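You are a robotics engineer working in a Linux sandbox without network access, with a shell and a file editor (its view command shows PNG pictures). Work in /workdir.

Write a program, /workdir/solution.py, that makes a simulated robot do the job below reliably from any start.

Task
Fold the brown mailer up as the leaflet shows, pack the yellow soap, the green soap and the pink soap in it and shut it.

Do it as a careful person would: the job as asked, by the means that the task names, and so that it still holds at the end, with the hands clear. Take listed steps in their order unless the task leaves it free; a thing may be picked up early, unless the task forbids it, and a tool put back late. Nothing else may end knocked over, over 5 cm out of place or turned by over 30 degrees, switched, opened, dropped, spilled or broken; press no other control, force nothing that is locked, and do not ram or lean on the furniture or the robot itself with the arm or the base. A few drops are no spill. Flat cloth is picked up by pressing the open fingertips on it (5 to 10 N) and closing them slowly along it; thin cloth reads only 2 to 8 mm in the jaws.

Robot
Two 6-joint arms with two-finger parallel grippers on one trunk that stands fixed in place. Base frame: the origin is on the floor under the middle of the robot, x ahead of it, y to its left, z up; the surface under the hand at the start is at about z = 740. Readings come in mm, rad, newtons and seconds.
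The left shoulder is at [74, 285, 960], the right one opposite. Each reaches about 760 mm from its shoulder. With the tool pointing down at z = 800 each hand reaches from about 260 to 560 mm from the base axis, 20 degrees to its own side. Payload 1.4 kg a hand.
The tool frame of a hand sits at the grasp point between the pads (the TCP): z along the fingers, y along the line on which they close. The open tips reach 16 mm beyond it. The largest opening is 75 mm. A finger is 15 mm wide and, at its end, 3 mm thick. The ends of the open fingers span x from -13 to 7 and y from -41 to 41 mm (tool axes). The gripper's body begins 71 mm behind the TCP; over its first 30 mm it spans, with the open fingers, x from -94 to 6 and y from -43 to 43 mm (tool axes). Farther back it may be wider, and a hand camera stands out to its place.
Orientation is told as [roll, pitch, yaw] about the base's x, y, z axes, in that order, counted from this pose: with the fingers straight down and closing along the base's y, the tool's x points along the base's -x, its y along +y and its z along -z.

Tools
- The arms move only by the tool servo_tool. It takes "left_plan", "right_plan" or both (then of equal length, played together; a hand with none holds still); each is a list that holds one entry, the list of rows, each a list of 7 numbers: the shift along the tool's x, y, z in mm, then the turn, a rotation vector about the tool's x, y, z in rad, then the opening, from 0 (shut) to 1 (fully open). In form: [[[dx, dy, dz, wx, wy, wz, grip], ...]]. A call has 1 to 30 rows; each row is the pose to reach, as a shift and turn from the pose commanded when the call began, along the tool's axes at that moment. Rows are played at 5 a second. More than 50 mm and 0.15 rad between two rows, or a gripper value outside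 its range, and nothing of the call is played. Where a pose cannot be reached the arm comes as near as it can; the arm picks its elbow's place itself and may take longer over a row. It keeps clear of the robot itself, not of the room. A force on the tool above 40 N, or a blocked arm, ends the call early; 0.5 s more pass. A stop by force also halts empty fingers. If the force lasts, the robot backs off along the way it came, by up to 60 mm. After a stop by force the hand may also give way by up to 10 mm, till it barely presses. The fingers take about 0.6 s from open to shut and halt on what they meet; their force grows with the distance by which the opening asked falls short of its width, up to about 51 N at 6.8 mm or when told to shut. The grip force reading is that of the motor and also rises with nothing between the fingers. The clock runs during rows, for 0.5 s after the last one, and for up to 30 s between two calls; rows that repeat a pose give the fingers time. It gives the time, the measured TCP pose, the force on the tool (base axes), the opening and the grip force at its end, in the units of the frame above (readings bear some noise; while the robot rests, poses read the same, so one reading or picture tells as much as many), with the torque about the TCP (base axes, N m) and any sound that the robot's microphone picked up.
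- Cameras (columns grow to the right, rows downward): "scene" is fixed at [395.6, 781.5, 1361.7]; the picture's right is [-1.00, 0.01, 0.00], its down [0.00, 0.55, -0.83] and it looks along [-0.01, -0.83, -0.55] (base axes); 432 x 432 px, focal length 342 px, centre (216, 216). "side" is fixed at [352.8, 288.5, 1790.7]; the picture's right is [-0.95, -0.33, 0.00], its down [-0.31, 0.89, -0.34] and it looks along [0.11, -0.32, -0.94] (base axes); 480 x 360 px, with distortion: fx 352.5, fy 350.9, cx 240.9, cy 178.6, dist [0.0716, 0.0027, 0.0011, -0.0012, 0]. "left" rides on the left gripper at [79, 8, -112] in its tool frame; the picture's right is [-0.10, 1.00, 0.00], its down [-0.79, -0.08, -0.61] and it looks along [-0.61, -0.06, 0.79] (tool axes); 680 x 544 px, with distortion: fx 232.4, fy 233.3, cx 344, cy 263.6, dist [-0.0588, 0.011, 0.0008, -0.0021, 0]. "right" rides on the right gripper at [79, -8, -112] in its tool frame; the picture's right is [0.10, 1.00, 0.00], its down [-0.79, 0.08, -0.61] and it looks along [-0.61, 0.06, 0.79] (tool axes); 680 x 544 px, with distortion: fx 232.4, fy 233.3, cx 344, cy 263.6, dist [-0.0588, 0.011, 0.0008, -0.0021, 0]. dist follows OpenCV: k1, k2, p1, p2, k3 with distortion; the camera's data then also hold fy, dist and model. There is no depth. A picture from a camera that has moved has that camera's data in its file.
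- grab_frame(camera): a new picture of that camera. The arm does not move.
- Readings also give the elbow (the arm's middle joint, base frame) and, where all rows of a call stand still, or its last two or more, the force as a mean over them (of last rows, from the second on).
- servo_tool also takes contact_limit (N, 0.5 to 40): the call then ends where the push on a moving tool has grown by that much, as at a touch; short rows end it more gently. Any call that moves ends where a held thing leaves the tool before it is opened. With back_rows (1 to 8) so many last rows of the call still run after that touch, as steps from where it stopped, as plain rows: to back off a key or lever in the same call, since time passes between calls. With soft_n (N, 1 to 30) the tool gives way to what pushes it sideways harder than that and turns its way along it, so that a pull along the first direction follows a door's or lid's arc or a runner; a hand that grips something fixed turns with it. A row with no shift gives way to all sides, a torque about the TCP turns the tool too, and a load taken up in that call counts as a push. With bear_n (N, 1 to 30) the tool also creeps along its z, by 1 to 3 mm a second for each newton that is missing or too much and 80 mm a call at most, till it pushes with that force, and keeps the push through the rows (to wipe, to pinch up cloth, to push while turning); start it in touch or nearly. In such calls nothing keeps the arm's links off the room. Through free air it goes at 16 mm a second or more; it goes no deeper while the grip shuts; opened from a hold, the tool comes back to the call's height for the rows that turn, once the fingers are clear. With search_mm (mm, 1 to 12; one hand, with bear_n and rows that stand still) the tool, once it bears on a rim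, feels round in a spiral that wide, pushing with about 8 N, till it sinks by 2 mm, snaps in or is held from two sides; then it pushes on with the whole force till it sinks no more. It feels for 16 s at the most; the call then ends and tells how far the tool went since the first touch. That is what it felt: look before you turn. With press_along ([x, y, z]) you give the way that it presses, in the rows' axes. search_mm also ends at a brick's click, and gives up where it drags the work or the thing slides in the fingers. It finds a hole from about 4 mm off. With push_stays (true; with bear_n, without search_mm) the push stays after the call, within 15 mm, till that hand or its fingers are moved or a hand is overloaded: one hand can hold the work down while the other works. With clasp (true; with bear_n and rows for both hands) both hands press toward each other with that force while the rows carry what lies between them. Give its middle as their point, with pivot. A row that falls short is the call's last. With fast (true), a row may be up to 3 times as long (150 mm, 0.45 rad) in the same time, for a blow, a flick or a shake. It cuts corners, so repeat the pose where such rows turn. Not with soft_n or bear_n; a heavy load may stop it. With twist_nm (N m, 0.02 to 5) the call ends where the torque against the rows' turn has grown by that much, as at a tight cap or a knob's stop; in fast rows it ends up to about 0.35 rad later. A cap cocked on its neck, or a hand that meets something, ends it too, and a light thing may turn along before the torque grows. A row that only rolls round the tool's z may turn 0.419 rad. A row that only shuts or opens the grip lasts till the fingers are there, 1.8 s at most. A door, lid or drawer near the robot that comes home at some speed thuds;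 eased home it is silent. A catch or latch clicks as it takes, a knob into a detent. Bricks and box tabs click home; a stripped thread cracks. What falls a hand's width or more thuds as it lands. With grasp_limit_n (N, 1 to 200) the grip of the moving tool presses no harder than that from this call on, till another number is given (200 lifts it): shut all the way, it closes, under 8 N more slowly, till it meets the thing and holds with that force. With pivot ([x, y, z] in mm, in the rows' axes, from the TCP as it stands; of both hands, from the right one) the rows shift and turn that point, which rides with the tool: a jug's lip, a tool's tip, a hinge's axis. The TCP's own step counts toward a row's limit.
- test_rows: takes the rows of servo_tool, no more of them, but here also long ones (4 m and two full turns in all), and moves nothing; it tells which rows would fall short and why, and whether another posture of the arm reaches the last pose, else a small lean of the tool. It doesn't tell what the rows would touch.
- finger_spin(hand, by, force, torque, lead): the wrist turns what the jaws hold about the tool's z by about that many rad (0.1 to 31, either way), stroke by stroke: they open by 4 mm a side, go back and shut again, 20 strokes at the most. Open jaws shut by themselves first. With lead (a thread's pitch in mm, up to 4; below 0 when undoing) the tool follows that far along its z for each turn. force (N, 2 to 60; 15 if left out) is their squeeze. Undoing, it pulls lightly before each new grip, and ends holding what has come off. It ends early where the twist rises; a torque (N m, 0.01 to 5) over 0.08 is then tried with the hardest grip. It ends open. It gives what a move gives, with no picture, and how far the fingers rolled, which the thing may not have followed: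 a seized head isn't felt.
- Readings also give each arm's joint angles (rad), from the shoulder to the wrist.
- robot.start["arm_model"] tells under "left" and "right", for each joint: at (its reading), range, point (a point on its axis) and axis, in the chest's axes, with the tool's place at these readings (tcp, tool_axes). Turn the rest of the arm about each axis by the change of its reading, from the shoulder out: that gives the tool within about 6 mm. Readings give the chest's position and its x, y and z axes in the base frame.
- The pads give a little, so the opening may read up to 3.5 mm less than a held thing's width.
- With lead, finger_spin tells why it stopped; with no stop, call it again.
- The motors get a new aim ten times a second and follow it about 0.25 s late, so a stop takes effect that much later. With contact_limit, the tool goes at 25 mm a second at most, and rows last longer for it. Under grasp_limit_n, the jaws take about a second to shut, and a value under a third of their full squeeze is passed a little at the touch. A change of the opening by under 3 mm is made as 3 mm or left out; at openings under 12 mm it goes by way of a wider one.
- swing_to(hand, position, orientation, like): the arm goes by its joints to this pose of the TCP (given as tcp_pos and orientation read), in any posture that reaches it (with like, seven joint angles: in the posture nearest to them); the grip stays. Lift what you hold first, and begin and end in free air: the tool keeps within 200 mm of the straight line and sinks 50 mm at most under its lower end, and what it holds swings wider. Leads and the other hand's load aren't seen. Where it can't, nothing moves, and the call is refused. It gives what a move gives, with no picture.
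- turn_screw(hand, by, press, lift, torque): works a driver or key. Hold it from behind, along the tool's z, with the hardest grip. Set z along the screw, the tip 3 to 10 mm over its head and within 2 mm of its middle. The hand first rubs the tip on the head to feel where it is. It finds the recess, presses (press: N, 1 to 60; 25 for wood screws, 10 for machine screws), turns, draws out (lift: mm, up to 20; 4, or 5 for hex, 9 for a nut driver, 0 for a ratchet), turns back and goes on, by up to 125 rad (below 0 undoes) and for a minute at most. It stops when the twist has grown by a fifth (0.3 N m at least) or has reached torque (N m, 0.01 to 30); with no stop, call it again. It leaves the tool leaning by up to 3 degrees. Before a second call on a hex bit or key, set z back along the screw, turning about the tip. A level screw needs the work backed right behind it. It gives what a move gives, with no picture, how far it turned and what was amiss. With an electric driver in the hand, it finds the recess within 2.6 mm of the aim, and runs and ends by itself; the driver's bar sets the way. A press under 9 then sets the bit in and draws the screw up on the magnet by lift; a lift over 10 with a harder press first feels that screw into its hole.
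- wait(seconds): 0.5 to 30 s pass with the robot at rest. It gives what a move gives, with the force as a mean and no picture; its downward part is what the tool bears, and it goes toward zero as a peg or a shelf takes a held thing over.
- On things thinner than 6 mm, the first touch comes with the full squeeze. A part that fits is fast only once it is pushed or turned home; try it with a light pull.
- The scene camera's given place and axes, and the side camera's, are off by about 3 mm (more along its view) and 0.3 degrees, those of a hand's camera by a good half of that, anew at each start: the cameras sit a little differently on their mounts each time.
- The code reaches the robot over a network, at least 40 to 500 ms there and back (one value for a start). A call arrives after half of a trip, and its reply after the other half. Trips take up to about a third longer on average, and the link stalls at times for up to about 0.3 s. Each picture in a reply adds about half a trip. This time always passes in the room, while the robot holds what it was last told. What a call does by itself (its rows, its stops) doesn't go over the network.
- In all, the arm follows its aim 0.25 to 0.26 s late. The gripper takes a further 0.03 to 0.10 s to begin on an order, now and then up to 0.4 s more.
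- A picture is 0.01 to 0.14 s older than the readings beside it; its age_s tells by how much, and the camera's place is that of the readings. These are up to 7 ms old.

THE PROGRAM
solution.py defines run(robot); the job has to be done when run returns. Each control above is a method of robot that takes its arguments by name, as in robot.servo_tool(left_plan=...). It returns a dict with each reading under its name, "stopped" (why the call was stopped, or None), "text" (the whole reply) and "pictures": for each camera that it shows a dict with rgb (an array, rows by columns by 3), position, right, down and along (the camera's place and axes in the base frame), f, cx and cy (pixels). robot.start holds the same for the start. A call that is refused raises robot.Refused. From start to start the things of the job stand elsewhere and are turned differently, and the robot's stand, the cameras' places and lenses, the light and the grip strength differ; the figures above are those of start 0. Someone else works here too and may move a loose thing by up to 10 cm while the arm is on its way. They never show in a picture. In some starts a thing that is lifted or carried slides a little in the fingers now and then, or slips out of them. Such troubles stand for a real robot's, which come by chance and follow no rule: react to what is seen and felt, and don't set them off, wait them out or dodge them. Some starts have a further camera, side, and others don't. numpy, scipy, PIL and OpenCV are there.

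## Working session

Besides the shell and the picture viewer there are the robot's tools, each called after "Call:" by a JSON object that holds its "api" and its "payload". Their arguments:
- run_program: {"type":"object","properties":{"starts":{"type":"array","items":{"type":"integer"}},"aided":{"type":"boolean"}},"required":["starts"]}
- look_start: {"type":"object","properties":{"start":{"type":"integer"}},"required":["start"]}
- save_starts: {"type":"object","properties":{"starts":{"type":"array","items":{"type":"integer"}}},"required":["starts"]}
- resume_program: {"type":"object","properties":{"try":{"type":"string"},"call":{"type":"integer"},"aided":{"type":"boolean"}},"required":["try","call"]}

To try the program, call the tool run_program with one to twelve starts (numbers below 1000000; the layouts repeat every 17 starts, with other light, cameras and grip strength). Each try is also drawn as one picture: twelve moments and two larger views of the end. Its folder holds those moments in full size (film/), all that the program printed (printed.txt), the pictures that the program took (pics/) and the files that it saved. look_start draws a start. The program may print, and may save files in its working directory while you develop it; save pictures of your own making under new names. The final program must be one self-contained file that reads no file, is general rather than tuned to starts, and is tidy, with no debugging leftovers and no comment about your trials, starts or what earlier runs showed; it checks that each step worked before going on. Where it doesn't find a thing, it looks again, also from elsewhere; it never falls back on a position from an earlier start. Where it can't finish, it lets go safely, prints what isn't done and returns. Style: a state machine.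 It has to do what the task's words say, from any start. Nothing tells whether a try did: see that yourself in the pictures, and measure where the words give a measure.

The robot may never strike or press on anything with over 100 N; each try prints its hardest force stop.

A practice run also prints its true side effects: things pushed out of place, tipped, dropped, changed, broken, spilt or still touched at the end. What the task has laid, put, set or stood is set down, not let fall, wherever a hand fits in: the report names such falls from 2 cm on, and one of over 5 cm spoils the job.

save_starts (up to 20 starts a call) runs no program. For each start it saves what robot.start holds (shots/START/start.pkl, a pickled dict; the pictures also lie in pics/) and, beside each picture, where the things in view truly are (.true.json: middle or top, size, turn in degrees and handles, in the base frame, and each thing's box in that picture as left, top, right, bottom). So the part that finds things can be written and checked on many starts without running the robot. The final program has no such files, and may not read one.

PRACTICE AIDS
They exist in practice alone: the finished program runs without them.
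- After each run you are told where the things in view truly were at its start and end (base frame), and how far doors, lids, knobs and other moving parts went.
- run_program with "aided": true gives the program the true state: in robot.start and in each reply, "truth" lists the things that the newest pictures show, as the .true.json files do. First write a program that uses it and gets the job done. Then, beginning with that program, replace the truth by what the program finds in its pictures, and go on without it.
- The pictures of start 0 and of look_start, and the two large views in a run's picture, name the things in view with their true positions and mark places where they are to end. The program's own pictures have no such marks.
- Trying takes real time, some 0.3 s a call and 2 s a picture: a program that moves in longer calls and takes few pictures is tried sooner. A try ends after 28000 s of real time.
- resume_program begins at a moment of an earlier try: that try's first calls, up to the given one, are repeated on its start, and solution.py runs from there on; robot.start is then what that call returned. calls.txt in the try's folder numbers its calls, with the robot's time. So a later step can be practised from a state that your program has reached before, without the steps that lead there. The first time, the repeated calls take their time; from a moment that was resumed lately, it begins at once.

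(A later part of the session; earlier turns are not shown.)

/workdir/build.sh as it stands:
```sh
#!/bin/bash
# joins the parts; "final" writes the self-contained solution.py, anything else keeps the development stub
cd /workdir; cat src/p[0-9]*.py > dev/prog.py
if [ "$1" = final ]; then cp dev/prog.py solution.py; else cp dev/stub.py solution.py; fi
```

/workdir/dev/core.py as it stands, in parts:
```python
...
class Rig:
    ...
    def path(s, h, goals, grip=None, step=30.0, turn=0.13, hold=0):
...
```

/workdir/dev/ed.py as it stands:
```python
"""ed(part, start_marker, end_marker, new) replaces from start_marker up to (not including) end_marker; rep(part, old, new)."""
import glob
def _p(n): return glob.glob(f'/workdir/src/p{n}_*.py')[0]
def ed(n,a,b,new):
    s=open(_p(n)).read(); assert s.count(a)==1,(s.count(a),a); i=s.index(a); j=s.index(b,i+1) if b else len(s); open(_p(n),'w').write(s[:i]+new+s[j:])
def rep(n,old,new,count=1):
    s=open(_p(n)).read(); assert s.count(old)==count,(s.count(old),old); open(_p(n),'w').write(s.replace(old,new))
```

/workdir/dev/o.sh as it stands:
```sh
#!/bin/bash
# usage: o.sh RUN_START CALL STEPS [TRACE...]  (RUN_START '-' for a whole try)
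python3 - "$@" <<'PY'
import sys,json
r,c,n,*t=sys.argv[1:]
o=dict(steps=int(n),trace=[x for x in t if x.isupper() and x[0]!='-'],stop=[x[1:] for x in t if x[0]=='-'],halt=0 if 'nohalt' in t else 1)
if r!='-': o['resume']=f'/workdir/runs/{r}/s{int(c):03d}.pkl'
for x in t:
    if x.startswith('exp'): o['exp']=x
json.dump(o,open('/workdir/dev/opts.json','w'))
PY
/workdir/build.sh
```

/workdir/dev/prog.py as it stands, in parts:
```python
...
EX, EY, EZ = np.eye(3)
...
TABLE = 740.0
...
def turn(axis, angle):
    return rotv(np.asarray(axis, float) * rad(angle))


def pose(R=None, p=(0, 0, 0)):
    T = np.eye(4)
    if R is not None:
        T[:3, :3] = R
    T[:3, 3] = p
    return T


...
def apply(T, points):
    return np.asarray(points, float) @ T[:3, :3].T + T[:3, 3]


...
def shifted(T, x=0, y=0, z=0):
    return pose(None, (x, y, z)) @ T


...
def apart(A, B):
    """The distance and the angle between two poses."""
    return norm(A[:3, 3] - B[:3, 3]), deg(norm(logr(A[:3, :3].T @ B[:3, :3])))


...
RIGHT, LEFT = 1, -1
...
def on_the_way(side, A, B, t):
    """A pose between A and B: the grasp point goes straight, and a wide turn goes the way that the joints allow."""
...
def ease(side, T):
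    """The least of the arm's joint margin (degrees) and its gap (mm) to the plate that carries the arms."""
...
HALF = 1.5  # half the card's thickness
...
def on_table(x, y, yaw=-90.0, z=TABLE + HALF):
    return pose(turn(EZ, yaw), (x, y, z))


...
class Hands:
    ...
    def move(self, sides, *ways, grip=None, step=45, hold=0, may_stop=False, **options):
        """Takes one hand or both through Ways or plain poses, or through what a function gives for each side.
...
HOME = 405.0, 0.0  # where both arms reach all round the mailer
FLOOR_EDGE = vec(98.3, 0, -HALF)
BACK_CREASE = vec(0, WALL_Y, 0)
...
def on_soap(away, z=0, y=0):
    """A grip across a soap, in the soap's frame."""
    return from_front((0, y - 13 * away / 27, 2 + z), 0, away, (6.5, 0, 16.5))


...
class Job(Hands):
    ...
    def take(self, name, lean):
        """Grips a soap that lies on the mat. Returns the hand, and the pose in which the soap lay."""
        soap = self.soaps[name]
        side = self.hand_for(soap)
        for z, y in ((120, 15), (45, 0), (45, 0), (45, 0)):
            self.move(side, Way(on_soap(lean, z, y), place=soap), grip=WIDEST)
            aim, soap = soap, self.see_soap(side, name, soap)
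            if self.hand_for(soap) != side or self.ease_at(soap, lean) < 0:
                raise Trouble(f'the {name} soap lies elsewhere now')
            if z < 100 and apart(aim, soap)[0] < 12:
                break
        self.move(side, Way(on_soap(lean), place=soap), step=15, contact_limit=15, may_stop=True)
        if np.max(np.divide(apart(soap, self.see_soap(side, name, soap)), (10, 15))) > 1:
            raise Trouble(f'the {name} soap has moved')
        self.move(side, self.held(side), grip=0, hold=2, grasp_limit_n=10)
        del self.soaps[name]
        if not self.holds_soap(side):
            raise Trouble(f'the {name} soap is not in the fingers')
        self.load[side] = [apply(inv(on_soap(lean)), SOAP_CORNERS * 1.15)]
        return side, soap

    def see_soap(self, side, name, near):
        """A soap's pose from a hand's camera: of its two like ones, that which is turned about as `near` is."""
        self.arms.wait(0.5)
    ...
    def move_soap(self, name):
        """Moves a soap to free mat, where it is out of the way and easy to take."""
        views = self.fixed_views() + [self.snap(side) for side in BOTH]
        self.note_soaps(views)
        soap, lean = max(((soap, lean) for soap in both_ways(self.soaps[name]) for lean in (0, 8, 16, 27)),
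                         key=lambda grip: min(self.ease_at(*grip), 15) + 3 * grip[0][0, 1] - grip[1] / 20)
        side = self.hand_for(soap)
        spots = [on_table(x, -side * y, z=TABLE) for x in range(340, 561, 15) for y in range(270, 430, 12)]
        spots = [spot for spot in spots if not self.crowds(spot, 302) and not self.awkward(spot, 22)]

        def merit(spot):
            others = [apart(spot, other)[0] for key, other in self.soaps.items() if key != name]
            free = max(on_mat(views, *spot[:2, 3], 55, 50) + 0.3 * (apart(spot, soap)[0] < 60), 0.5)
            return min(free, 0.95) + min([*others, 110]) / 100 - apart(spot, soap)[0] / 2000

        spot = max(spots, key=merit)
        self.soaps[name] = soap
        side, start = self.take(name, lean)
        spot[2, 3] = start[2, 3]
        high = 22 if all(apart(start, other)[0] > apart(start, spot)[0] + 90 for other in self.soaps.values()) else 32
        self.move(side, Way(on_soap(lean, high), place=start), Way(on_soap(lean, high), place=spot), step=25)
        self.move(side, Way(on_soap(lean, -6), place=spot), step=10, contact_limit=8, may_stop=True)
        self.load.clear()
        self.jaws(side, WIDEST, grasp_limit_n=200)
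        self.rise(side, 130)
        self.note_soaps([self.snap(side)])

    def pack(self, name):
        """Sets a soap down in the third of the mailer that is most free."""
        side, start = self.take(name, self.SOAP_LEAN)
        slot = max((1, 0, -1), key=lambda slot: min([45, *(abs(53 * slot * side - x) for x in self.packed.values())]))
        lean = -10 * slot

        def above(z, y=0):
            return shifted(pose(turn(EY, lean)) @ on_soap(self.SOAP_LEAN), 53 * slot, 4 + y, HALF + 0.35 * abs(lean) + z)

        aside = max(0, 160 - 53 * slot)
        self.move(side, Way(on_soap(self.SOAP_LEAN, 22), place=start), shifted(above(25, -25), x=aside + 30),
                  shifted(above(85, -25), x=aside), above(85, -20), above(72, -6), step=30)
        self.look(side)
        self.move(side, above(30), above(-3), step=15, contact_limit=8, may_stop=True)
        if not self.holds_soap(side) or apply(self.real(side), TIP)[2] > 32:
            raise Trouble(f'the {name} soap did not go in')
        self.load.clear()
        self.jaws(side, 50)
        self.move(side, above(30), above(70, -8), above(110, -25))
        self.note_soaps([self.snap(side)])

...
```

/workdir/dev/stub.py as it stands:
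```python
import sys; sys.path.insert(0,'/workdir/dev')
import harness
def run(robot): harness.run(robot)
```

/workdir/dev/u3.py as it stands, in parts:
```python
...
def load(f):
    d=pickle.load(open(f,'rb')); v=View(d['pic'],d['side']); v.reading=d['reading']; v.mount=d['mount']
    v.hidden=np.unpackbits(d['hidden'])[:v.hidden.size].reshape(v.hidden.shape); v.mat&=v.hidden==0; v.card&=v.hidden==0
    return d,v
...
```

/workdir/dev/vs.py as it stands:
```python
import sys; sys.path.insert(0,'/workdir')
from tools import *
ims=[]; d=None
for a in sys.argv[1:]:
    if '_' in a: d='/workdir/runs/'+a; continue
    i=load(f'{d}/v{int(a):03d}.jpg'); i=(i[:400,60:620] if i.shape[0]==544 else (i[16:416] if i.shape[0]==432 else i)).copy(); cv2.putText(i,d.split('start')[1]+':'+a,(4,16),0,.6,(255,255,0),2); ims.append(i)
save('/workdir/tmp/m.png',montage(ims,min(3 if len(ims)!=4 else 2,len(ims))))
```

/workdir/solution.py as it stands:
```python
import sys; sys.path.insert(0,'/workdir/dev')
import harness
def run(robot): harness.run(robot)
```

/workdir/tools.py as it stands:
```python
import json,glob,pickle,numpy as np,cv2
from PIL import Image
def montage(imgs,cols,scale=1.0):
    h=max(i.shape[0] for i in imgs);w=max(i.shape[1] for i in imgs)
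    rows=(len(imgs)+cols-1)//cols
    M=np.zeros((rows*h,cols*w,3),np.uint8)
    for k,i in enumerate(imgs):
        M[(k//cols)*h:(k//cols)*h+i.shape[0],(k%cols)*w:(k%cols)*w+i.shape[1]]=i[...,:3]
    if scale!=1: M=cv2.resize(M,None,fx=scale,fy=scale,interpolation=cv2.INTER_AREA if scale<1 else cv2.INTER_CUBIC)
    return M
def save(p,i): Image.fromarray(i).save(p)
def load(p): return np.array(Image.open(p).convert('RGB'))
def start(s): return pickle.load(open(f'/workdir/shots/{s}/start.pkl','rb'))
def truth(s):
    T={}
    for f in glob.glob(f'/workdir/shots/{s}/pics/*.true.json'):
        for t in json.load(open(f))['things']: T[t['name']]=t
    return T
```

```bash
cd /workdir && cat dev/harness.py && tail -40 runs/098_start3/log.txt
```

```text
"""Development wrapper: logs, dumps and resumes."""
import sys,os,pickle,json,time,traceback; sys.path[:0]=['/workdir/dev']
import numpy as np, prog
from prog import *
from PIL import Image
np.set_printoptions(precision=1,suppress=True,linewidth=200)
TN={'front wall':'front','back wall':'back','lid':'lid','tuck flap':'tuck'}
for s_,k_ in (('left',-1),('right',1)):
    for a_,b_ in (('front ear','front_ear'),('back ear','back_ear'),('lid wing','wing'),('outer wall','outer'),('wall top','top'),('inner wall','inner')): TN[s_+' '+a_]=(b_,k_)
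def short(k): return k if isinstance(k,str) else {'front_ear':'fe','back_ear':'be','wing':'w','outer':'o','top':'t','inner':'i'}[k[0]]+'LR'[k[1]>0]
def log(*a):
    with open('log.txt','a') as f: print(*a,file=f)
def overlay(v,m):
    m.aim(v); im=np.clip(v.colour,0,255).astype(np.uint8); e=find_edges(v,m.frames,m.shown,3)
    for p,g in zip(e.pixel,(e.weight*(abs(e.offset)<=1.5)).max(1,initial=0)): im[int(round(p[1])),int(round(p[0]))]=(0,255,0) if g>.3 else (255,0,0)
    return im
class Spy:
    def __init__(s,robot): s.r=robot; s.start=robot.start; s.Refused=robot.Refused; s.n=0; s.truth={}; s.true={}
    def __getattr__(s,name):
        def f(**k):
            s.n+=1; r=getattr(s.r,name)(**k)
            if 'truth' in r:
                s.truth={t['name'].replace('brown mailer ',''):t for t in r['truth']}
                s.true={TN[n]:t['now'] for n,t in s.truth.items() if n in TN}
            for line in r['text'].split('\n'):
                if not line.startswith(('stops so','left_','right_','time_s','chest','taken','left joints allow','right joints allow')) or 'short' in line: log('     >',s.n,line[:190])
            return r
        return f
class Dev(Job):
    nv=0; opts={}
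    def ts(s,all=False):
        R=s.robot; m=R.truth.get('brown mailer'); out=''
        if m: out=f"box({m['centre'][0]:.0f},{m['centre'][1]:.0f},{m['yaw']:.0f})"+(f" tilt{m['tilt']}" if m['tilt'] else '')
        for n in INDEX:
            e=s.model.angle(n); t=R.true.get(n)
            if n=='floor': continue
            if t is None:
                if not R.true and abs(e)>3 and n not in s.model.locked: out+=f' {short(n)}~{e:.0f}'
            elif abs(e-t)>(7 if n in s.model.locked else 4): out+=f' {short(n)}={t:.0f}~{e:.0f}'
            elif n not in s.model.locked and abs(t)>3 and (all or abs(t-s.told.get(n,0))>3): out+=f' {short(n)}={t:.0f}'
            if t is not None: s.told[n]=t
        return out
    def snap(s,side):
        pic=s.picture(SIDE_NAME[side]); v=s.view_of(pic,side); v.pic=pic; s.shots.append(v); return v
    def look(s,sides,**k):
        s.shots=[]; before=s.model.copy(); goal=dict(s.arms.goal)
        try: return super().look(sides,**k)
        finally:
            m=s.model; txt=''
            for v in s.shots:
                Image.fromarray(overlay(v,m)).save(f'v{s.nv:03d}.jpg',quality=92); h=v.side
                pickle.dump(dict(pic=v.pic,side=h,reading=v.reading,mount=v.mount,hidden=np.packbits(v.hidden),before=before,after=m,k=k,true=s.robot.true,box=s.robot.truth.get('brown mailer')),open(f'd{s.nv:03d}.pkl','wb'))
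                jump=np.linalg.norm(apply(inv(m.place)@m.truly(h,v.reading),TIP)-apply(inv(before.place)@before.truly(h,v.reading),TIP))
                txt+=f" v{s.nv} {'LR'[h>0]}{apply(s.real(h),TIP).round().astype(int)} lag{np.linalg.norm(v.reading[:3,3]-goal[h][:3,3]):.0f} jump{jump:.0f}"; s.nv+=1
            log(f'  {sys._getframe(1).f_code.co_name[:14]}',txt,'ag'+'/'.join(f'{a*100:.0f}' for a in m.agreement.values())+f' st{m.strain:.0f}',s.ts(sys._getframe(1).f_code.co_name=='survey'))
    def move(s,sides,*w,**k):
        try: return super().move(sides,*w,**k)
        finally:
            if s.state in s.opts.get('trace',()):
                h=each(sides)[0]; v=s.snap(h); Image.fromarray(np.clip(v.colour,0,255).astype(np.uint8)).save(f'v{s.nv:03d}.jpg',quality=92); s.nv+=1; F=lambda h:(s.model.place[:3,:3].T@s.arms.reply[SIDE_NAME[h]+'_wrist_force']*(h,1,1)).round().astype(int)
                log(f'     L{sys._getframe(1).f_lineno} v{s.nv-1}',*[f"{'LR'[h>0]}{apply(s.real(h),TIP).round().astype(int)} F{F(h)} w{s.arms.width(h):.0f}" for h in each(sides)],s.truestr())
    def truestr(s):
        R=s.robot; m=R.truth.get('brown mailer'); out=f"box({m['centre'][0]:.0f},{m['centre'][1]:.0f},{m['yaw']:.0f})"+(f" tilt{m['tilt']}" if m['tilt'] else '') if m else ''
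        for n,t in R.true.items():
            if abs(t-s.told.get(n,0))>2: out+=f' {short(n)}={t:.0f}'; s.told[n]=t
        return out
    def carry_out(s,state,subject):
        d={k:v for k,v in s.__dict__.items() if k not in ('robot','shots')}; R=s.robot; s.arms.robot=None; s.tries[(state,*subject)]-=1
        pickle.dump(d,open(f's{R.n:03d}.pkl','wb')); s.arms.robot=R; s.tries[(state,*subject)]+=1; s.state=state.name
        log(f"== {state.name} {subject} call {R.n} t={s.arms.reply['time_s']:.0f}")
        if state.name in s.opts.get('stop',()) or sum(s.tries.values())>s.n0+s.opts.get('steps',999): raise SystemExit
        super().carry_out(state,subject)
    def recover(s):
        log('  !! TROUBLE',repr(sys.exc_info()[1]),[f.lineno for f in traceback.extract_tb(sys.exc_info()[2])][1:3])
        if s.opts.get('halt'): Image.fromarray(s.picture('scene')['rgb']).save(f'v{s.nv:03d}.jpg'); s.shots=[]; log('  ',s.truestr()); raise SystemExit
        super().recover()
def run(robot):
    opts=json.load(open('/workdir/dev/opts.json')); R=Spy(robot); job=Dev.__new__(Dev); job.told={}; job.shots=[]; job.state=''
    if 'resume' in opts:
        job.__dict__.update(pickle.load(open(opts['resume'],'rb'))); job.robot=job.arms.robot=R; R.n=int(opts['resume'][-7:-4]); job.nv=0; job.told={}
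        R.start=dict(pictures=dict.fromkeys(job.cams))
    else: job.__init__(R); job.cams=list(robot.start['pictures'])
    if 'resume' in opts: job.tries=Counter()
    job.opts=opts; job.n0=sum(job.tries.values())
    try:
        if 'exp' in opts: __import__(opts['exp']).go(job)
        else: job.run(); log('END',job.decide())
    except SystemExit: log('stopped')
    except Exception: log(traceback.format_exc())
== MOVE_SOAP ['yellow'] call 306 t=503
     > 322 stopped in row 3 (left hand): the force on the tool changed by as much as was asked; the commanded pose now lies on the row's line, as far along as the tool got
  survey  v0 R[160 -26 170] lag1 jump1 v1 L[161 -23 173] lag2 jump2 ag56/56 st3 box(396,-30,-90)
== PACK ['yellow'] call 330 t=539
  pack  v2 L[ 52 -10  76] lag1 jump3 ag62 st4 box(396,-30,-90)
     > 344 stopped in row 6 (left hand): the force on the tool changed by as much as was asked; the commanded pose now lies on the row's line, as far along as the tool got
  survey  v3 R[159 -22 172] lag4 jump1 v4 L[162 -22 171] lag2 jump2 ag56/58 st2 box(396,-30,-90)
== PACK ['green'] call 352 t=578
     > 363 right hand out of reach, approached as far as the arm can: row 2 (row 2: the arm would meet the robot's body; short by 19.0 mm and 0.052 rad)
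  !! TROUBLE Trouble('out of reach') [1716, 57]
   box(396,-30,-90)
stopped
```

```bash
cd /workdir && cat dev/dry2.py; sed -n 1,200p dev/dry.py; cat dev/exp3.py | head -60
```

```text
import sys; sys.path[:0]=['/workdir/dev','/workdir']
import plan,dry as olddry,model as old,tools,collections
from prog import *
import prog
from u1 import key,short
H={1:'right',-1:'left'}
class Fake:
    class Refused(Exception): pass
    def __init__(s,st):
        s.T={h:pose(Rotation.from_euler('xyz',st[H[h]+'_orientation']).as_matrix()@TOOL_DOWN,st[H[h]+'_tcp_pos']) for h in BOTH}; s.w={h:75 for h in BOTH}; s.t=0; s.rep=collections.OrderedDict(); s.lim=200; s.start=dict(s.reply(),pictures=st['pictures']); s.n=0; s.frames=[]
    def reply(s):
        r=dict(text='heard: click',stopped=None,time_s=s.t)
        for h in BOTH: r.update({H[h]+'_tcp_pos':s.T[h][:3,3],H[h]+'_orientation':Rotation.from_matrix(s.T[h][:3,:3]@TOOL_DOWN).as_euler('xyz'),H[h]+'_gripper_width':max(s.w[h],42) if s.lim==10 else s.w[h]})
        return r
    def wait(s,seconds): s.t+=seconds; return s.reply()
    def swing_to(s,hand,position,orientation,like): s.T[1 if hand=='right' else -1]=pose(Rotation.from_euler('xyz',orientation).as_matrix()@TOOL_DOWN,position); return s.reply()
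    def servo_tool(s,left_plan=None,right_plan=None,grasp_limit_n=None,**k):
        s.lim=grasp_limit_n or s.lim
        P={h:p[0] for h,p in ((-1,left_plan),(1,right_plan)) if p}; T0=dict(s.T); n=len(next(iter(P.values()))); s.n+=1
        f=sys._getframe()
        while not (f.f_code.co_filename.endswith('prog.py') and f.f_code.co_qualname.startswith('Job') and f.f_code.co_name not in ('push_flap','rise','wings','bend','pin')): f=f.f_back
        worst=s.rep.setdefault((f.f_lineno,f.f_code.co_name),{}); m=s.job.model; M=m.place; ang=rad([m.angle(key(n)) for n in old.NAMES])
        for i in range(n):
            for h,p in P.items():
                T=T0[h]@pose(rotv(p[i][3:6]),p[i][:3]); d,a=apart(T,s.T[h]); assert d<50 and a<8.59,(d,a); s.T[h]=T; s.w[h]=p[i][6]*75
            if i%3 and i<n-1: continue
            for h in P:
                vals=dict(marg=arm_angles(h,s.T[h])[1],plate=plan.body_gap(plan.arm_balls(H[h],s.T[h],s.w[h])))
                if s.full:
                    r=plan.gaps(H[h],inv(M)@s.T[h],s.w[h],ang,M,tipfree=1)
                    vals|=dict(low=r['low'],other=olddry.other_gap(H[h],s.T[h],s.w[h],H[-h],s.T[-h],s.w[-h]),**dict(zip(old.NAMES,r['per'])))
                for k_,v in vals.items(): worst[k_]=min(worst.get(k_,999),v)
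        s.t+=n*.2+.7; s.frames.append((f.f_lineno,ang,[(inv(M)@s.T[h],s.w[h]) for h in BOTH]))
        return s.reply()
class Dry(Job):
    looks=0
    def look(s,sides,**k): s.looks+=len(each(sides)); return []
    def fixed_views(s): return s.views
    def snap(s,side): return s.views[-1]
    def note_soaps(s,views):
        for n in s.true:
            if n not in s.packed: s.soaps[n]=s.true[n]
    def rise(s,sides,z=90):
        if sys._getframe(1).f_code.co_name=='move_soap': l=sys._getframe(1).f_locals; s.true[l['name']]=l['spot']; s.notes.append((l['name'][0],l['soap'][:2,3].round(),l['spot'][:2,3].round(),round(l['merit'](l['spot']),2),l['lean']))
        super().rise(sides,z)
    def find(s):
        T=tools.truth(s.k); m=T['brown mailer']; s.views=[s.view_of(p,{'left':-1,'right':1}.get(c)) for c,p in s.robot.start['pictures'].items()]
        for v,p in zip(s.views,s.robot.start['pictures'].values()): v.place=View(p).place
        for side in BOTH: s.arms.swing(side, s.for_arm(side, Way(shifted(READY, 30, z=30), place=on_table(*HOME)))[0])
        s.model=Model(on_table(*m['centre'][:2],m['yaw'])); s.true={n:on_table(*T[n+' soap']['centre'][:2],T[n+' soap']['yaw'],740) for n in SOAP_HUES}
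        s.note_soaps([]); s.choose_home(s.views); s.found=True
        edge=min(x for x in range(100,500,5) if on_mat(s.views,patch(x,0,0,330))>.15); s.notes=[s.first_home[:2,3].round(),'edge',edge]
def go(k,full):
    f=Fake(tools.start(k)); f.full=full; j=f.job=Dry(f); j.k=k; j.run(); print(k,*j.notes,f't={f.t:.0f} calls={f.n} looks={j.looks}'); return f
if __name__=='__main__':
    full=sys.argv[1]=='full'; ks=[int(a) for a in sys.argv[2:]] or range(17); reps=[go(k,full).rep for k in ks]; src=open('/workdir/dev/prog.py').read().split('\n')
    for key_ in sorted({k for r in reps for k in r}):
        out=[]
        for k in dict.fromkeys(x for r in reps for x in r.get(key_,{})):
            v={s:round(r[key_][k]) for s,r in zip(ks,reps) if key_ in r and r[key_][k]<(6 if k in('marg','plate','low','other') else 2)}
            if v: out.append(f'{k}:{v if k in("marg","plate") and len(v)<6 else min(v.values())}')
        if out: print(*key_,' '.join(out))
from plan import *
import dbg,lab,job,collections
def other_gap(h,A,wa,o,B,wb):
    a,b=arm_balls(h,A,wa),arm_balls(o,B,wb); g=balls_gap(a,b)
    if g>10 or g<-900: return g
    return min(hands_gap(A,wa,B,wb),balls_gap(a[15:],b),balls_gap(a,b[15:]))
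class Fake:
    dry=True
    class Refused(Exception): pass
    def __init__(s,M):
        s.T={'left':tool([273,30,985]),'right':tool([338,-204,953])}; s.w={h:75 for h in SIDES}; s.M=M; s.t=0; s.tag=''; s.rep=collections.OrderedDict(); s.start=s.reply(); s.frames=[]; s.n=0
    def reply(s):
        r=dict(text='',stopped=None,time_s=s.t)
        for h in SIDES: r.update({h+'_tcp_pos':s.T[h][:3,3],h+'_orientation':to_rpy(s.T[h][:3,:3]),h+'_gripper_width':s.w[h],h+'_wrist_force':np.zeros(3),h+'_grip_force':0})
        return r
    def wait(s,seconds): s.t+=seconds; return s.reply()
    def servo_tool(s,left_plan=None,right_plan=None,**k):
        P={h:p[0] for h,p in (('left',left_plan),('right',right_plan)) if p}; T0=dict(s.T); n=len(next(iter(P.values()))); s.n+=1
        worst={}
        for i in range(n):
            for h,p in P.items(): s.T[h]=T0[h]@pose(rotv(p[i][3:6]),p[i][:3]); s.w[h]=p[i][6]*75
            if i%2 and i<n-1: continue
            M=s.job.M
            for h in P:
                r=gaps(h,inv(M)@s.T[h],s.w[h],s.job.ang,M,tipfree=1); o='left' if h=='right' else 'right'
                vals=dict(marg=r['margin'],plate=r['body'],low=r['low'],other=other_gap(h,s.T[h],s.w[h],o,s.T[o],s.w[o]),**dict(zip(NAMES,r['per'])))
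                for k_,v in vals.items(): worst[k_]=min(worst.get(k_,999),v)
        s.rep[(s.n,s.tag,''.join(h[0] for h in P))]=worst; s.t+=n*.2+.7
        s.frames.append((s.n,s.job.ang.copy(),[(inv(s.job.M)@s.T[h],s.w[h]) for h in SIDES]))
        return s.reply()
def dry(fn,Ms,lim=4,only=None):
    lab.log=job.log=lambda *a:None
    reps=[]
    for M in Ms:
        f=Fake(M); g=job.Job(f); g.M=M; fn(g); reps.append(f.rep)
    for key in reps[0]:
        if only and key[1] not in only: continue
        out=[]
        for k in reps[0][key]:
            v=[r[key][k] for r in reps if key in r]
            if min(v)<(8 if k in('marg','plate','low','other') else lim): out.append(f"{k}:{[round(x) for x in v] if k in ('marg','plate','other') else round(min(v))}")
        if out: print(*key,' '.join(out))
    print('time',f.t,'calls',f.n)
    return f
from harness import *
def go(s):
    s.state='X'; s.opts['trace']=['X']; side=RIGHT; X=30; self=s
    def finger(out,z,lean,push=0,lift=0,grip=30):
        pad=vec(5.5,grip/2,17.5); return Way(from_side((X,-out,z),20,lean,pad),grip,vec(0,-push,lift),pad)
    spot=tool(vec(14,10,HALF),vec(-sin(28),sin(3),-cos(28)),vec(cos(59),-sin(59),0),TIP)
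    def on_back(tip,y=0,z=0):
        point=apply(inv(self.model.place)@self.model.frames[INDEX['lid']],(55,160,HALF))
        return Way(from_front(apply(about(BACK_CREASE,EX,-tip),point)+(0,y,z),15,18),0)
    beside=lambda out,z,lean,push=0: finger(out,z,lean,push,0,70)
    s.opts['trace']=[]
    s.move(BOTH,lambda hand:[beside(128,110,10),beside(128,18,20)] if hand==side else [on_back(0,-40,60),on_back(0,-14,14)]); s.look(BOTH)
    s.move(-side,on_back(0),on_back(13),step=8); s.opts['trace']=['X']
    s.move(side,beside(116,9,24),beside(93,7,30),step=14)
    s.move(-side,on_back(0,-10,10),shifted(spot,z=70),shifted(spot,z=14))
    pin=Way(shifted(spot,z=-1),force=-24*EZ)
    s.move(BOTH,lambda h:[beside(93,7,30,-1),beside(93,7,30,-3.5)] if h==side else [Way(shifted(spot,z=4)),Way(pin.pose,force=vec(0,-3.5,-24))],step=7)
    s.model.expect('front',24,9); s.look(side,free=False)
    first=s.model.angle('front'); under=(64*sin(first)-7)/cos(30); log('under',under)
    def lifting(a):
        lean=np.interp(a,(35,70),(30,20))
        return finger(51.5+64*cos(a)-under*sin(lean),64*sin(a)-under*cos(lean),lean,-3.5,1.5)
    for a in np.arange(first,70,12): s.push_flap(side,pin,[lifting(a),lifting(a+6)],10)
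```

```bash
cd /workdir && ./build.sh && cat > dev/u14.py <<'E'
import sys; sys.path[:0]=['/workdir/dev']
from prog import *
home=on_table(400,0); side=RIGHT; slot=1; lean=-10
def above(z,y=0): return home@shifted(pose(turn(EY, lean)) @ on_soap(27), 53*slot, 4+y, HALF+0.35*abs(lean)+z)
def worst(path):
    return min(ease(side,on_the_way(side,A,B,t)) for A,B in zip(path,path[1:]) for t in np.linspace(0,1,8))
res={k:[] for k in 'ABCD'}; cases=[]
for x in range(260,561,20):
  for y in range(280,440,25):
    for yaw in range(-170,0,15):
        soap=on_table(x,-y,yaw,TABLE)
        e=min(ease(side,soap@on_soap(27,z)) for z in (0,45))
        if e<10: continue
        up=soap@on_soap(27,25); aside=shifted(above(25,-25),y=-137)
        cases.append((x,y,yaw,e))
        res['A'].append(worst([up,aside]))
        res['B'].append(worst([up,pose(up[:3,:3],aside[:3,3]),aside]))
        res['C'].append(worst([up,shifted(up,x=max(0,370-x)),aside]))
        res['D'].append(worst([up,on_table(400,-300,z=TABLE)@on_soap(27,25),aside]))
cases=np.array(cases); print(len(cases))
for k,v in res.items():
    v=np.array(v); print(k,(v<8).sum(),(v<3).sum(),v.min()); print(np.c_[cases,v][np.argsort(v)[:6]].round())
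print(ease(side,aside),ease(side,above(85,-20)),ease(side,above(0)))
E
python3 dev/u14.py
```

```text
1176
A 8 7 -17.701486246185027
[[260. 430. -80.  19. -18.]
 [280. 430. -80.  22. -16.]
 [260. 430. -65.  23. -10.]
 [260. 405. -65.  19. -10.]
 [280. 405. -65.  22.  -1.]
 [300. 430. -80.  24.   1.]]
B 7 5 -16.124993059862277
[[260. 430. -80.  19. -16.]
 [280. 430. -80.  22. -11.]
 [260. 405. -65.  19.  -3.]
 [260. 430. -65.  23.  -1.]
 [300. 430. -80.  24.   3.]
 [260. 355. -50.  15.   4.]]
C 0 0 10.127972512823352
[[340. 355.  -5.  10.  10.]
 [480. 405.  -5.  11.  11.]
 [280. 330.  -5.  11.  11.]
 [420. 380.  -5.  11.  11.]
 [260. 380. -20.  11.  11.]
 [360. 355.  -5.  12.  12.]]
D 4 3 -11.500228024279323
[[260. 430. -80.  19. -12.]
 [260. 405. -65.  19.  -2.]
 [280. 430. -80.  22.   1.]
 [260. 355. -50.  15.   5.]
 [260. 430. -65.  23.  10.]
 [340. 355.  -5.  10.  10.]]
42.95392316643801 49.412934703531484 62.78736605585528
```

```bash
cd /workdir && cat > /tmp/e1.py <<'E'
import sys; sys.path.insert(0,'/workdir/dev')
from ed import *
rep(6,'''        self.load[side] = [apply(inv(on_soap(lean)), SOAP_CORNERS * 1.15)]
        return side, soap
''','''        self.load[side] = [apply(inv(on_soap(lean)), SOAP_CORNERS * 1.15)]
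        clear = shifted(soap, x=max(0, 370 - soap[0, 3]))  # nearer the trunk the camera has no room to turn
        self.move(side, *(Way(on_soap(lean, CARRY), place=place) for place in (soap, clear)), step=25)
        return side, soap
''')
rep(6,'''        """Grips a soap that lies on the mat. Returns''','''        """Lifts a soap off the mat. Returns''')
rep(6,'''        high = 22 if all(apart(start, other)[0] > apart(start, spot)[0] + 90 for other in self.soaps.values()) else 32
        self.move(side, Way(on_soap(lean, high), place=start), Way(on_soap(lean, high), place=spot), step=25)
''','''        self.move(side, Way(on_soap(lean, CARRY), place=spot), step=25)
''')
rep(6,'''        self.move(side, Way(on_soap(self.SOAP_LEAN, 22), place=start), shifted(above(25, -25), x=aside + 30),
                  shifted(above(85, -25), x=aside), above(85, -20), above(72, -6), step=30)
''','''        self.move(side, shifted(above(CARRY, -25), x=aside + 30), shifted(above(85, -25), x=aside),
                  above(85, -20), above(74, -6), step=30)
''')
rep(5,'''FLOOR_EDGE =''','''CARRY = 30  # how high a soap is carried over the mat
FLOOR_EDGE =''')
E
python3 /tmp/e1.py && dev/o.sh 098_start3 352 4
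```

```text
(no output)
```

Call:
{"api": "resume_program", "payload": {"try": "098_start3", "call": 352, "aided": true}}

```text
start 3: the program ran to its end; ended at 727 s after 78 calls; force stops 0; side effects: none; picture: runs/099_start3/film.png
truly, at the start (base frame, mm): brown mailer middle [288.0, -18.0, 741.0], turned -116.0 degrees; yellow soap middle [309.0, 285.0, 748.0], turned -110.0 degrees; brown mailer inside top [292.0, -20.0, 743.0], turned -116.0 degrees; green soap middle [285.0, -373.0, 748.0], turned -63.0 degrees; pink soap middle [374.0, -386.0, 748.0], turned -96.0 degrees; brown mailer front wall middle [214.0, 18.0, 741.0], turned to 0.0 degrees (shut 90.0, open 0.0); brown mailer right lid wing middle [389.0, -188.0, 741.0], turned to 0.0 degrees (shut 90.0, open 0.0); brown mailer back wall middle [363.0, -54.0, 741.0], turned to -0.0 degrees (shut 90.0, open 0.0); brown mailer left front ear middle [265.0, 123.0, 741.0], turned to -0.0 degrees (shut 90.0, open 0.0); brown mailer left outer wall middle [344.0, 99.0, 741.0], turned to -0.0 degrees (shut 90.0, open 0.0); brown mailer right back ear middle [311.0, -159.0, 741.0], turned to 0.0 degrees (shut 90.0, open 0.0); brown mailer left back ear middle [413.0, 53.0, 741.0], turned to 0.0 degrees (shut 90.0, open 0.0); brown mailer right front ear middle [164.0, -89.0, 741.0], turned to -0.0 degrees (shut 90.0, open 0.0); brown mailer left wall top middle [359.0, 131.0, 741.0], turned to -0.0 degrees (shut 90.0, open 0.0); brown mailer right outer wall middle [232.0, -135.0, 741.0], turned to -0.0 degrees (shut 90.0, open 0.0); brown mailer right inner wall middle [202.0, -197.0, 741.0], turned to -0.0 degrees (shut 90.0, open 0.0)
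truly, at the end (base frame, mm): brown mailer middle [398.0, -31.0, 741.0], turned -90.0 degrees; yellow soap middle [415.0, 21.0, 751.0], turned -90.0 degrees; brown mailer inside top [402.0, -31.0, 743.0], turned -90.0 degrees; green soap middle [415.0, -88.0, 751.0], turned -91.0 degrees; pink soap middle [416.0, -34.0, 751.0], turned -90.0 degrees; brown mailer right lid wing middle [430.0, -130.0, 854.0], turned to 59.4 degrees (shut 90.0, open 0.0); brown mailer left lid wing middle [430.0, 67.0, 854.0], turned to 59.3 degrees (shut 90.0, open 0.0); brown mailer right wall top middle [398.0, -127.0, 805.0], turned to 82.5 degrees (shut 90.0, open 0.0); brown mailer left wall top middle [398.0, 64.0, 805.0], turned to 81.6 degrees (shut 90.0, open 0.0); brown mailer right outer wall middle [398.0, -130.0, 773.0], turned to 89.6 degrees (shut 90.0, open 0.0); brown mailer right inner wall middle [398.0, -123.0, 775.0], turned to 96.8 degrees (shut 90.0, open 0.0); brown mailer tuck flap middle [425.0, -31.0, 918.0], turned to 60.2 degrees (shut 90.0, open 0.0); brown mailer left outer wall middle [398.0, 67.0, 773.0], turned to 89.6 degrees (shut 90.0, open 0.0); brown mailer left inner wall middle [398.0, 60.0, 775.0], turned to 97.6 degrees (shut 90.0, open 0.0); brown mailer lid middle [449.0, -31.0, 854.0], turned to 0.3 degrees (shut 90.0, open 0.0); brown mailer front wall middle [346.0, -31.0, 773.0], turned to 89.5 degrees (shut 90.0, open 0.0)
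truly, parts that move: brown mailer front wall turns from 90 (shut) to 0 (open) degrees: 0 at the start, 0 to 89.5 on the way, 89.5 at the end; brown mailer right lid wing turns from 90 (shut) to 0 (open) degrees: 0 at the start, -0.3 to 120 on the way, 59.4 at the end; brown mailer back wall turns from 90 (shut) to 0 (open) degrees: -0 at the start, -0 to 89.9 on the way, 89.7 at the end; brown mailer left front ear turns from 90 (shut) to 0 (open) degrees: -0 at the start, -0 to 89.5 on the way, 89.5 at the end; brown mailer left outer wall turns from 90 (shut) to 0 (open) degrees: -0 at the start, -0 to 89.6 on the way, 89.6 at the end; brown mailer right back ear turns from 90 (shut) to 0 (open) degrees: 0 at the start, 0 to 89.6 on the way, 89.4 at the end; brown mailer left back ear turns from 90 (shut) to 0 (open) degrees: 0 at the start, 0 to 89.5 on the way, 89.5 at the end; brown mailer right front ear turns from 90 (shut) to 0 (open) degrees: -0 at the start, -0 to 89.8 on the way, 89.5 at the end
```

```bash
cd /workdir && cat runs/099_start3/log.txt
```

```text
== PACK ['green'] call 352 t=578
     > 359 stopped in row 4 (right hand): the force on the tool changed by as much as was asked; the commanded pose now lies on the row's line, as far along as the tool got
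  pack  v0 R[ 53 -11  78] lag2 jump3 ag59 st3 box(396,-30,-90)
     > 367 stopped in row 6 (right hand): the force on the tool changed by as much as was asked; the commanded pose now lies on the row's line, as far along as the tool got
  survey  v1 R[161 -29 172] lag2 jump2 v2 L[163 -21 170] lag3 jump1 ag58/59 st5 box(397,-30,-89)
== PACK ['pink'] call 375 t=618
  pack  v3 R[ -1 -13  76] lag1 jump3 ag59 st2 box(397,-30,-89)
     > 390 stopped in row 6 (right hand): the force on the tool changed by as much as was asked; the commanded pose now lies on the row's line, as far along as the tool got
  survey  v4 R[161 -25 171] lag0 jump2 v5 L[163 -21 170] lag3 jump2 ag59/62 st4 box(397,-30,-89)
== CREASE_WINGS [] call 398 t=658
  crease_wings  v6 R[152  50 157] lag1 jump2 v7 L[157  59 155] lag6 jump2 ag69/70 st7 box(397,-30,-89)
  survey  v8 R[163 -29 171] lag1 jump4 v9 L[161 -29 168] lag5 jump10 ag59/63 st9 box(401,-26,-91) wL=64 wR=59
== CREASE_TUCK [] call 415 t=694
  crease_tuck  v10 R[ 95  53 226] lag2 jump4 v11 L[118 -15 158] lag2 jump3 ag63/56 st10 box(401,-26,-91)
  survey  v12 R[156 -21 171] lag1 jump7 v13 L[168 -18 171] lag4 jump8 ag63/67 st7 box(398,-31,-90) tuck=60 wL=59 wR=59
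== WINGS_IN [] call 430 t=726
stopped
```

```bash
cd /workdir && dev/o.sh 099_start3 430 4
```

```text
(no output)
```

Call:
{"api": "resume_program", "payload": {"try": "099_start3", "call": 430, "aided": true}}

```text
start 3: the program ran to its end; ended at 885 s after 88 calls; force stops 0; side effects: none; picture: runs/100_start3/film.png
truly, at the start (base frame, mm): brown mailer middle [288.0, -18.0, 741.0], turned -116.0 degrees; yellow soap middle [309.0, 285.0, 748.0], turned -110.0 degrees; brown mailer inside top [292.0, -20.0, 743.0], turned -116.0 degrees; green soap middle [285.0, -373.0, 748.0], turned -63.0 degrees; pink soap middle [374.0, -386.0, 748.0], turned -96.0 degrees; brown mailer front wall middle [214.0, 18.0, 741.0], turned to 0.0 degrees (shut 90.0, open 0.0); brown mailer right lid wing middle [389.0, -188.0, 741.0], turned to 0.0 degrees (shut 90.0, open 0.0); brown mailer back wall middle [363.0, -54.0, 741.0], turned to -0.0 degrees (shut 90.0, open 0.0); brown mailer left front ear middle [265.0, 123.0, 741.0], turned to -0.0 degrees (shut 90.0, open 0.0); brown mailer left outer wall middle [344.0, 99.0, 741.0], turned to -0.0 degrees (shut 90.0, open 0.0); brown mailer right back ear middle [311.0, -159.0, 741.0], turned to 0.0 degrees (shut 90.0, open 0.0); brown mailer left back ear middle [413.0, 53.0, 741.0], turned to 0.0 degrees (shut 90.0, open 0.0); brown mailer right front ear middle [164.0, -89.0, 741.0], turned to -0.0 degrees (shut 90.0, open 0.0); brown mailer left wall top middle [359.0, 131.0, 741.0], turned to -0.0 degrees (shut 90.0, open 0.0); brown mailer right outer wall middle [232.0, -135.0, 741.0], turned to -0.0 degrees (shut 90.0, open 0.0); brown mailer right inner wall middle [202.0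, -197.0, 741.0], turned to -0.0 degrees (shut 90.0, open 0.0)
truly, at the end (base frame, mm): brown mailer middle [447.0, -30.0, 741.0], turned -83.0 degrees; yellow soap middle [456.0, 29.0, 751.0], turned -85.0 degrees; brown mailer inside top [451.0, -30.0, 743.0], turned -83.0 degrees; green soap middle [464.0, -90.0, 751.0], turned -84.0 degrees; pink soap middle [459.0, -32.0, 751.0], turned -85.0 degrees; brown mailer left lid wing middle [433.0, 57.0, 818.0], turned to 88.2 degrees (shut 90.0, open 0.0); brown mailer right lid wing middle [455.0, -118.0, 818.0], turned to 88.2 degrees (shut 90.0, open 0.0); brown mailer left wall top middle [435.0, 64.0, 805.0], turned to 81.6 degrees (shut 90.0, open 0.0); brown mailer right wall top middle [459.0, -125.0, 805.0], turned to 82.5 degrees (shut 90.0, open 0.0); brown mailer left outer wall middle [435.0, 68.0, 773.0], turned to 89.6 degrees (shut 90.0, open 0.0); brown mailer left inner wall middle [436.0, 61.0, 775.0], turned to 97.6 degrees (shut 90.0, open 0.0); brown mailer right outer wall middle [459.0, -128.0, 773.0], turned to 89.6 degrees (shut 90.0, open 0.0); brown mailer tuck flap middle [394.0, -37.0, 856.0], turned to 60.3 degrees (shut 90.0, open 0.0); brown mailer lid middle [458.0, -29.0, 836.0], turned to 50.4 degrees (shut 90.0, open 0.0); brown mailer front wall middle [396.0, -37.0, 773.0], turned to 90.4 degrees (shut 90.0, open 0.0); brown mailer back wall middle [498.0, -24.0, 773.0], turned to 91.0 degrees (shut 90.0, open 0.0)
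truly, parts that move: brown mailer front wall turns from 90 (shut) to 0 (open) degrees: 0 at the start, 0 to 90.4 on the way, 90.4 at the end; brown mailer right lid wing turns from 90 (shut) to 0 (open) degrees: 0 at the start, -0.3 to 120 on the way, 88.2 at the end; brown mailer back wall turns from 90 (shut) to 0 (open) degrees: -0 at the start, -0 to 91.2 on the way, 91 at the end; brown mailer left front ear turns from 90 (shut) to 0 (open) degrees: -0 at the start, -0 to 89.5 on the way, 89.5 at the end; brown mailer left outer wall turns from 90 (shut) to 0 (open) degrees: -0 at the start, -0 to 89.6 on the way, 89.6 at the end; brown mailer right back ear turns from 90 (shut) to 0 (open) degrees: 0 at the start, 0 to 89.6 on the way, 89.5 at the end; brown mailer left back ear turns from 90 (shut) to 0 (open) degrees: 0 at the start, 0 to 89.5 on the way, 89.5 at the end; brown mailer right front ear turns from 90 (shut) to 0 (open) degrees: -0 at the start, -0 to 89.5 on the way, 89.5 at the end
```

```bash
cd /workdir && cat runs/100_start3/log.txt
```

```text
== WINGS_IN [] call 430 t=726
  put_wings_in  v0 R[106  36 155] lag2 jump1 v1 L[111  34 152] lag5 jump0 ag65/67 st4 box(398,-31,-90) tuck=60 wL=60 wR=60
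  put_wings_in  v2 R[ 71  26 151] lag1 jump1 v3 L[ 76  29 148] lag5 jump1 ag61/66 st9 box(398,-31,-90) wL=85 wR=93
  put_wings_in  v4 R[ 13  -8 161] lag1 jump3 ag62 st20 box(402,-31,-90) lid=43 tuck=72 wL=88 wR=88
  survey  v5 R[160 -29 172] lag3 jump3 v6 L[166 -24 172] lag4 jump3 ag70/72 st8 box(402,-31,-90) lid=47 tuck=60 wL=88 wR=88
== TUCK_IN [] call 452 t=766
  put_tuck_in  v7 L[ 0 78 74] lag5 jump3 ag66 st3 box(402,-31,-90)
  put_tuck_in  v8 R[ -1 -47 152] lag3 jump4 ag69 st4 box(402,-31,-90)
  put_tuck_in  v9 R[  2 -34 100] lag6 jump4 ag66 st8 box(406,-31,-90) lid=55 tuck=86
  put_tuck_in  v10 R[  0 -27  85] lag6 jump6 ag55 st5 box(412,-32,-89) lid=65 tuck=93~117
  survey  v11 R[160 -38 173] lag3 jump6 v12 L[164 -21 172] lag4 jump3 ag71/74 st10 box(416,-31,-88) lid=49 tuck=60 wL=88 wR=88
== TUCK_IN [] call 474 t=805
  put_tuck_in  v13 L[ 1 78 79] lag7 jump3 ag67 st3 box(416,-31,-88) wL=88~93
  put_tuck_in  v14 R[ -1 -54 146] lag2 jump4 ag66 st7 box(416,-31,-88) wL=88~93
  put_tuck_in  v15 R[  2 -35 101] lag5 jump6 ag64 st8 box(422,-31,-87) lid=55 tuck=85 wL=88~93
  put_tuck_in  v16 R[ -1 -27  84] lag7 jump5 ag56 st5 box(428,-31,-86) lid=67 tuck=92~117 wL=89~93
  survey  v17 R[160 -46 172] lag3 jump8 v18 L[164 -14 171] lag4 jump3 ag71/74 st9 box(432,-30,-85) lid=50 tuck=60 wL=88 wR=88
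== TUCK_IN [] call 496 t=844
  put_tuck_in  v19 L[-2 75 75] lag3 jump3 ag67 st2 box(432,-30,-85) wL=88~92
  put_tuck_in  v20 R[  0 -53 146] lag2 jump2 ag62 st3 box(432,-30,-85)
  put_tuck_in  v21 R[  0 -35 100] lag5 jump5 ag65 st6 box(437,-30,-85) lid=55 tuck=85
  put_tuck_in  v22 R[ -2 -27  85] lag6 jump6 ag55 st4 box(443,-30,-83) lid=65 tuck=94~117
  survey  v23 R[155 -59 170] lag3 jump6 v24 L[166 -14 172] lag3 jump3 ag74/76 st8 box(447,-30,-83) lid=50 tuck=60 wL=88 wR=88
== TUCK_IN [] call 518 t=884
stopped
```

```bash
cd /workdir && grep -n "def " dev/ops.py && sed -n '/def tuck_in/,/^def /p' dev/ops.py; python3 dev/vs.py 100_start3 7 10
```

```text
3:def pin(s,sd,x,y,w,tilt=30,lift=True,f=20):
7:def drag(s,goal,first=False):
25:def tips(s,y,tip,pts):
29:def pry(s,sd,y,x0,L,rise=30):
34:def ear(s,sd,e,over=163):
42:def pin2(s,sd,x,y,tilt=10,f=16,z=70,F=(0,0)):
46:def away(s,sd,z=70,x=60):
48:def ears(s,e):
52:def G(e,a,tilt,l,r,back=0,dz=0,x=95):
55:def carry(s,poses,Ms,**k):
62:def backwall(s,xc=405):
73:def flap(s,sd,front,along,pts,u=0,w=30,inner=False,pin=None):
84:def pin3(s,sd,T,f=22,z=80):
87:def frontwall(s,sd=1):
110:def earpose(a,z=44,l=36):
113:def frontear(s,sd,over=152):
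119:def pinch(s,sd,front,along,d,w,t,f,z=1.5):
122:def pinchpry(s,sd,front,along,x0,L,to,name,f=25,sq=9,hold=0,t0=4,w0=74,z0=70):
131:def wallgrip(s,sd,a,X=76,u=15,f=10):
135:def letgo(s,sd,w=30,d=50):
137:def pushear(s,sd,over=156):
139:    def P(a,f=0,z=38,l=33):
147:def holdback(s,sd,a0):
152:def rod(p,t,v=28,Y=-8,w=0):
156:def chain(h1,h2,h3,l):
159:def roll(s,sd):
175:def click(s,sd):
178:def setback(s,sd,a):
180:def lidf(phi,back=90): return hinge((0,51.5,0),EX,rad(back-90))@pose(rotv(EX*rad(phi)),(0,51.5,63.3))
181:def tuckgrip(phi,tau,k,x=45,l=22,back=0):
184:def corner(phi,w,l=32,m=35,r=58,out=15,rel=0,off=0):
190:def lidgrip(phi,k=62,x=72,r=52,back=0):
193:def ridge(p,w,k=30,t=0,x=10,phi=0,F=None):
197:def tuckfold(s,sd=1,phi=38):
204:    def P(a,t,f,l=46,w=66):
214:def soapgrip(t=27,off=-8,lean_=0,z=0):
218:def soap(s,sd,name,x,ln):
230:def holdside(s,sd,Y=-8):
233:def tuckturn(s,sd=1,k=50):
239:def shove(s,sd,goal):
244:def wings(s,phi0,to=52):
246:    def go(rows,**k):
256:def roof(phi,tau,t,l=33,k=15,x=0,wmax=72):
263:def lidpress(phi,r,t,w,k=15,x=0,dz=0):
266:def shut(s,sd,phi,tau):
274:def winggrip(w,k=55,d=24,r=56,back=0,phi=0):
278:def upright(S):
281:def pick(s,sd,name,S,t=27):
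292:def place(s,sd,x,ln):
299:def creases(s,xc=412):
314:def BM(x,y,yaw=-90): return pose(rotv(EZ*rad(yaw)),(x,y,741.5))
315:def clasp(phi,X,d,r,tau=62,lift=0,l=24,dx=33,g=None):
320:def wingsin(s):
322:    def go(rows,**k):
329:def span(front,rear,k=18,x=12):
334:def tuckin(s,sd=1):
336:    def go(rows,**k):
347:def poke(p,t,k=15,x=0):
351:def onlid(phi,r,off=1.5): return vec(r*n(phi)-off*c(phi),r*c(phi)+off*n(phi))
352:def ontuck(phi,tau,l,off=1.5): return onlid(phi,99.3,0)+onlid(phi+tau,l,off)
353:def presslid(s,sd=1,to=78):
360:def backstop(s,sd=-1):
365:def tuckpush(s,sd=1):
374:def home(s,sd=1):
379:def fork(p,t,w,k=25,x=4):
383:def tuckfork(s,sd=1):
385:    def go(p,t,w,tag,**k):
```

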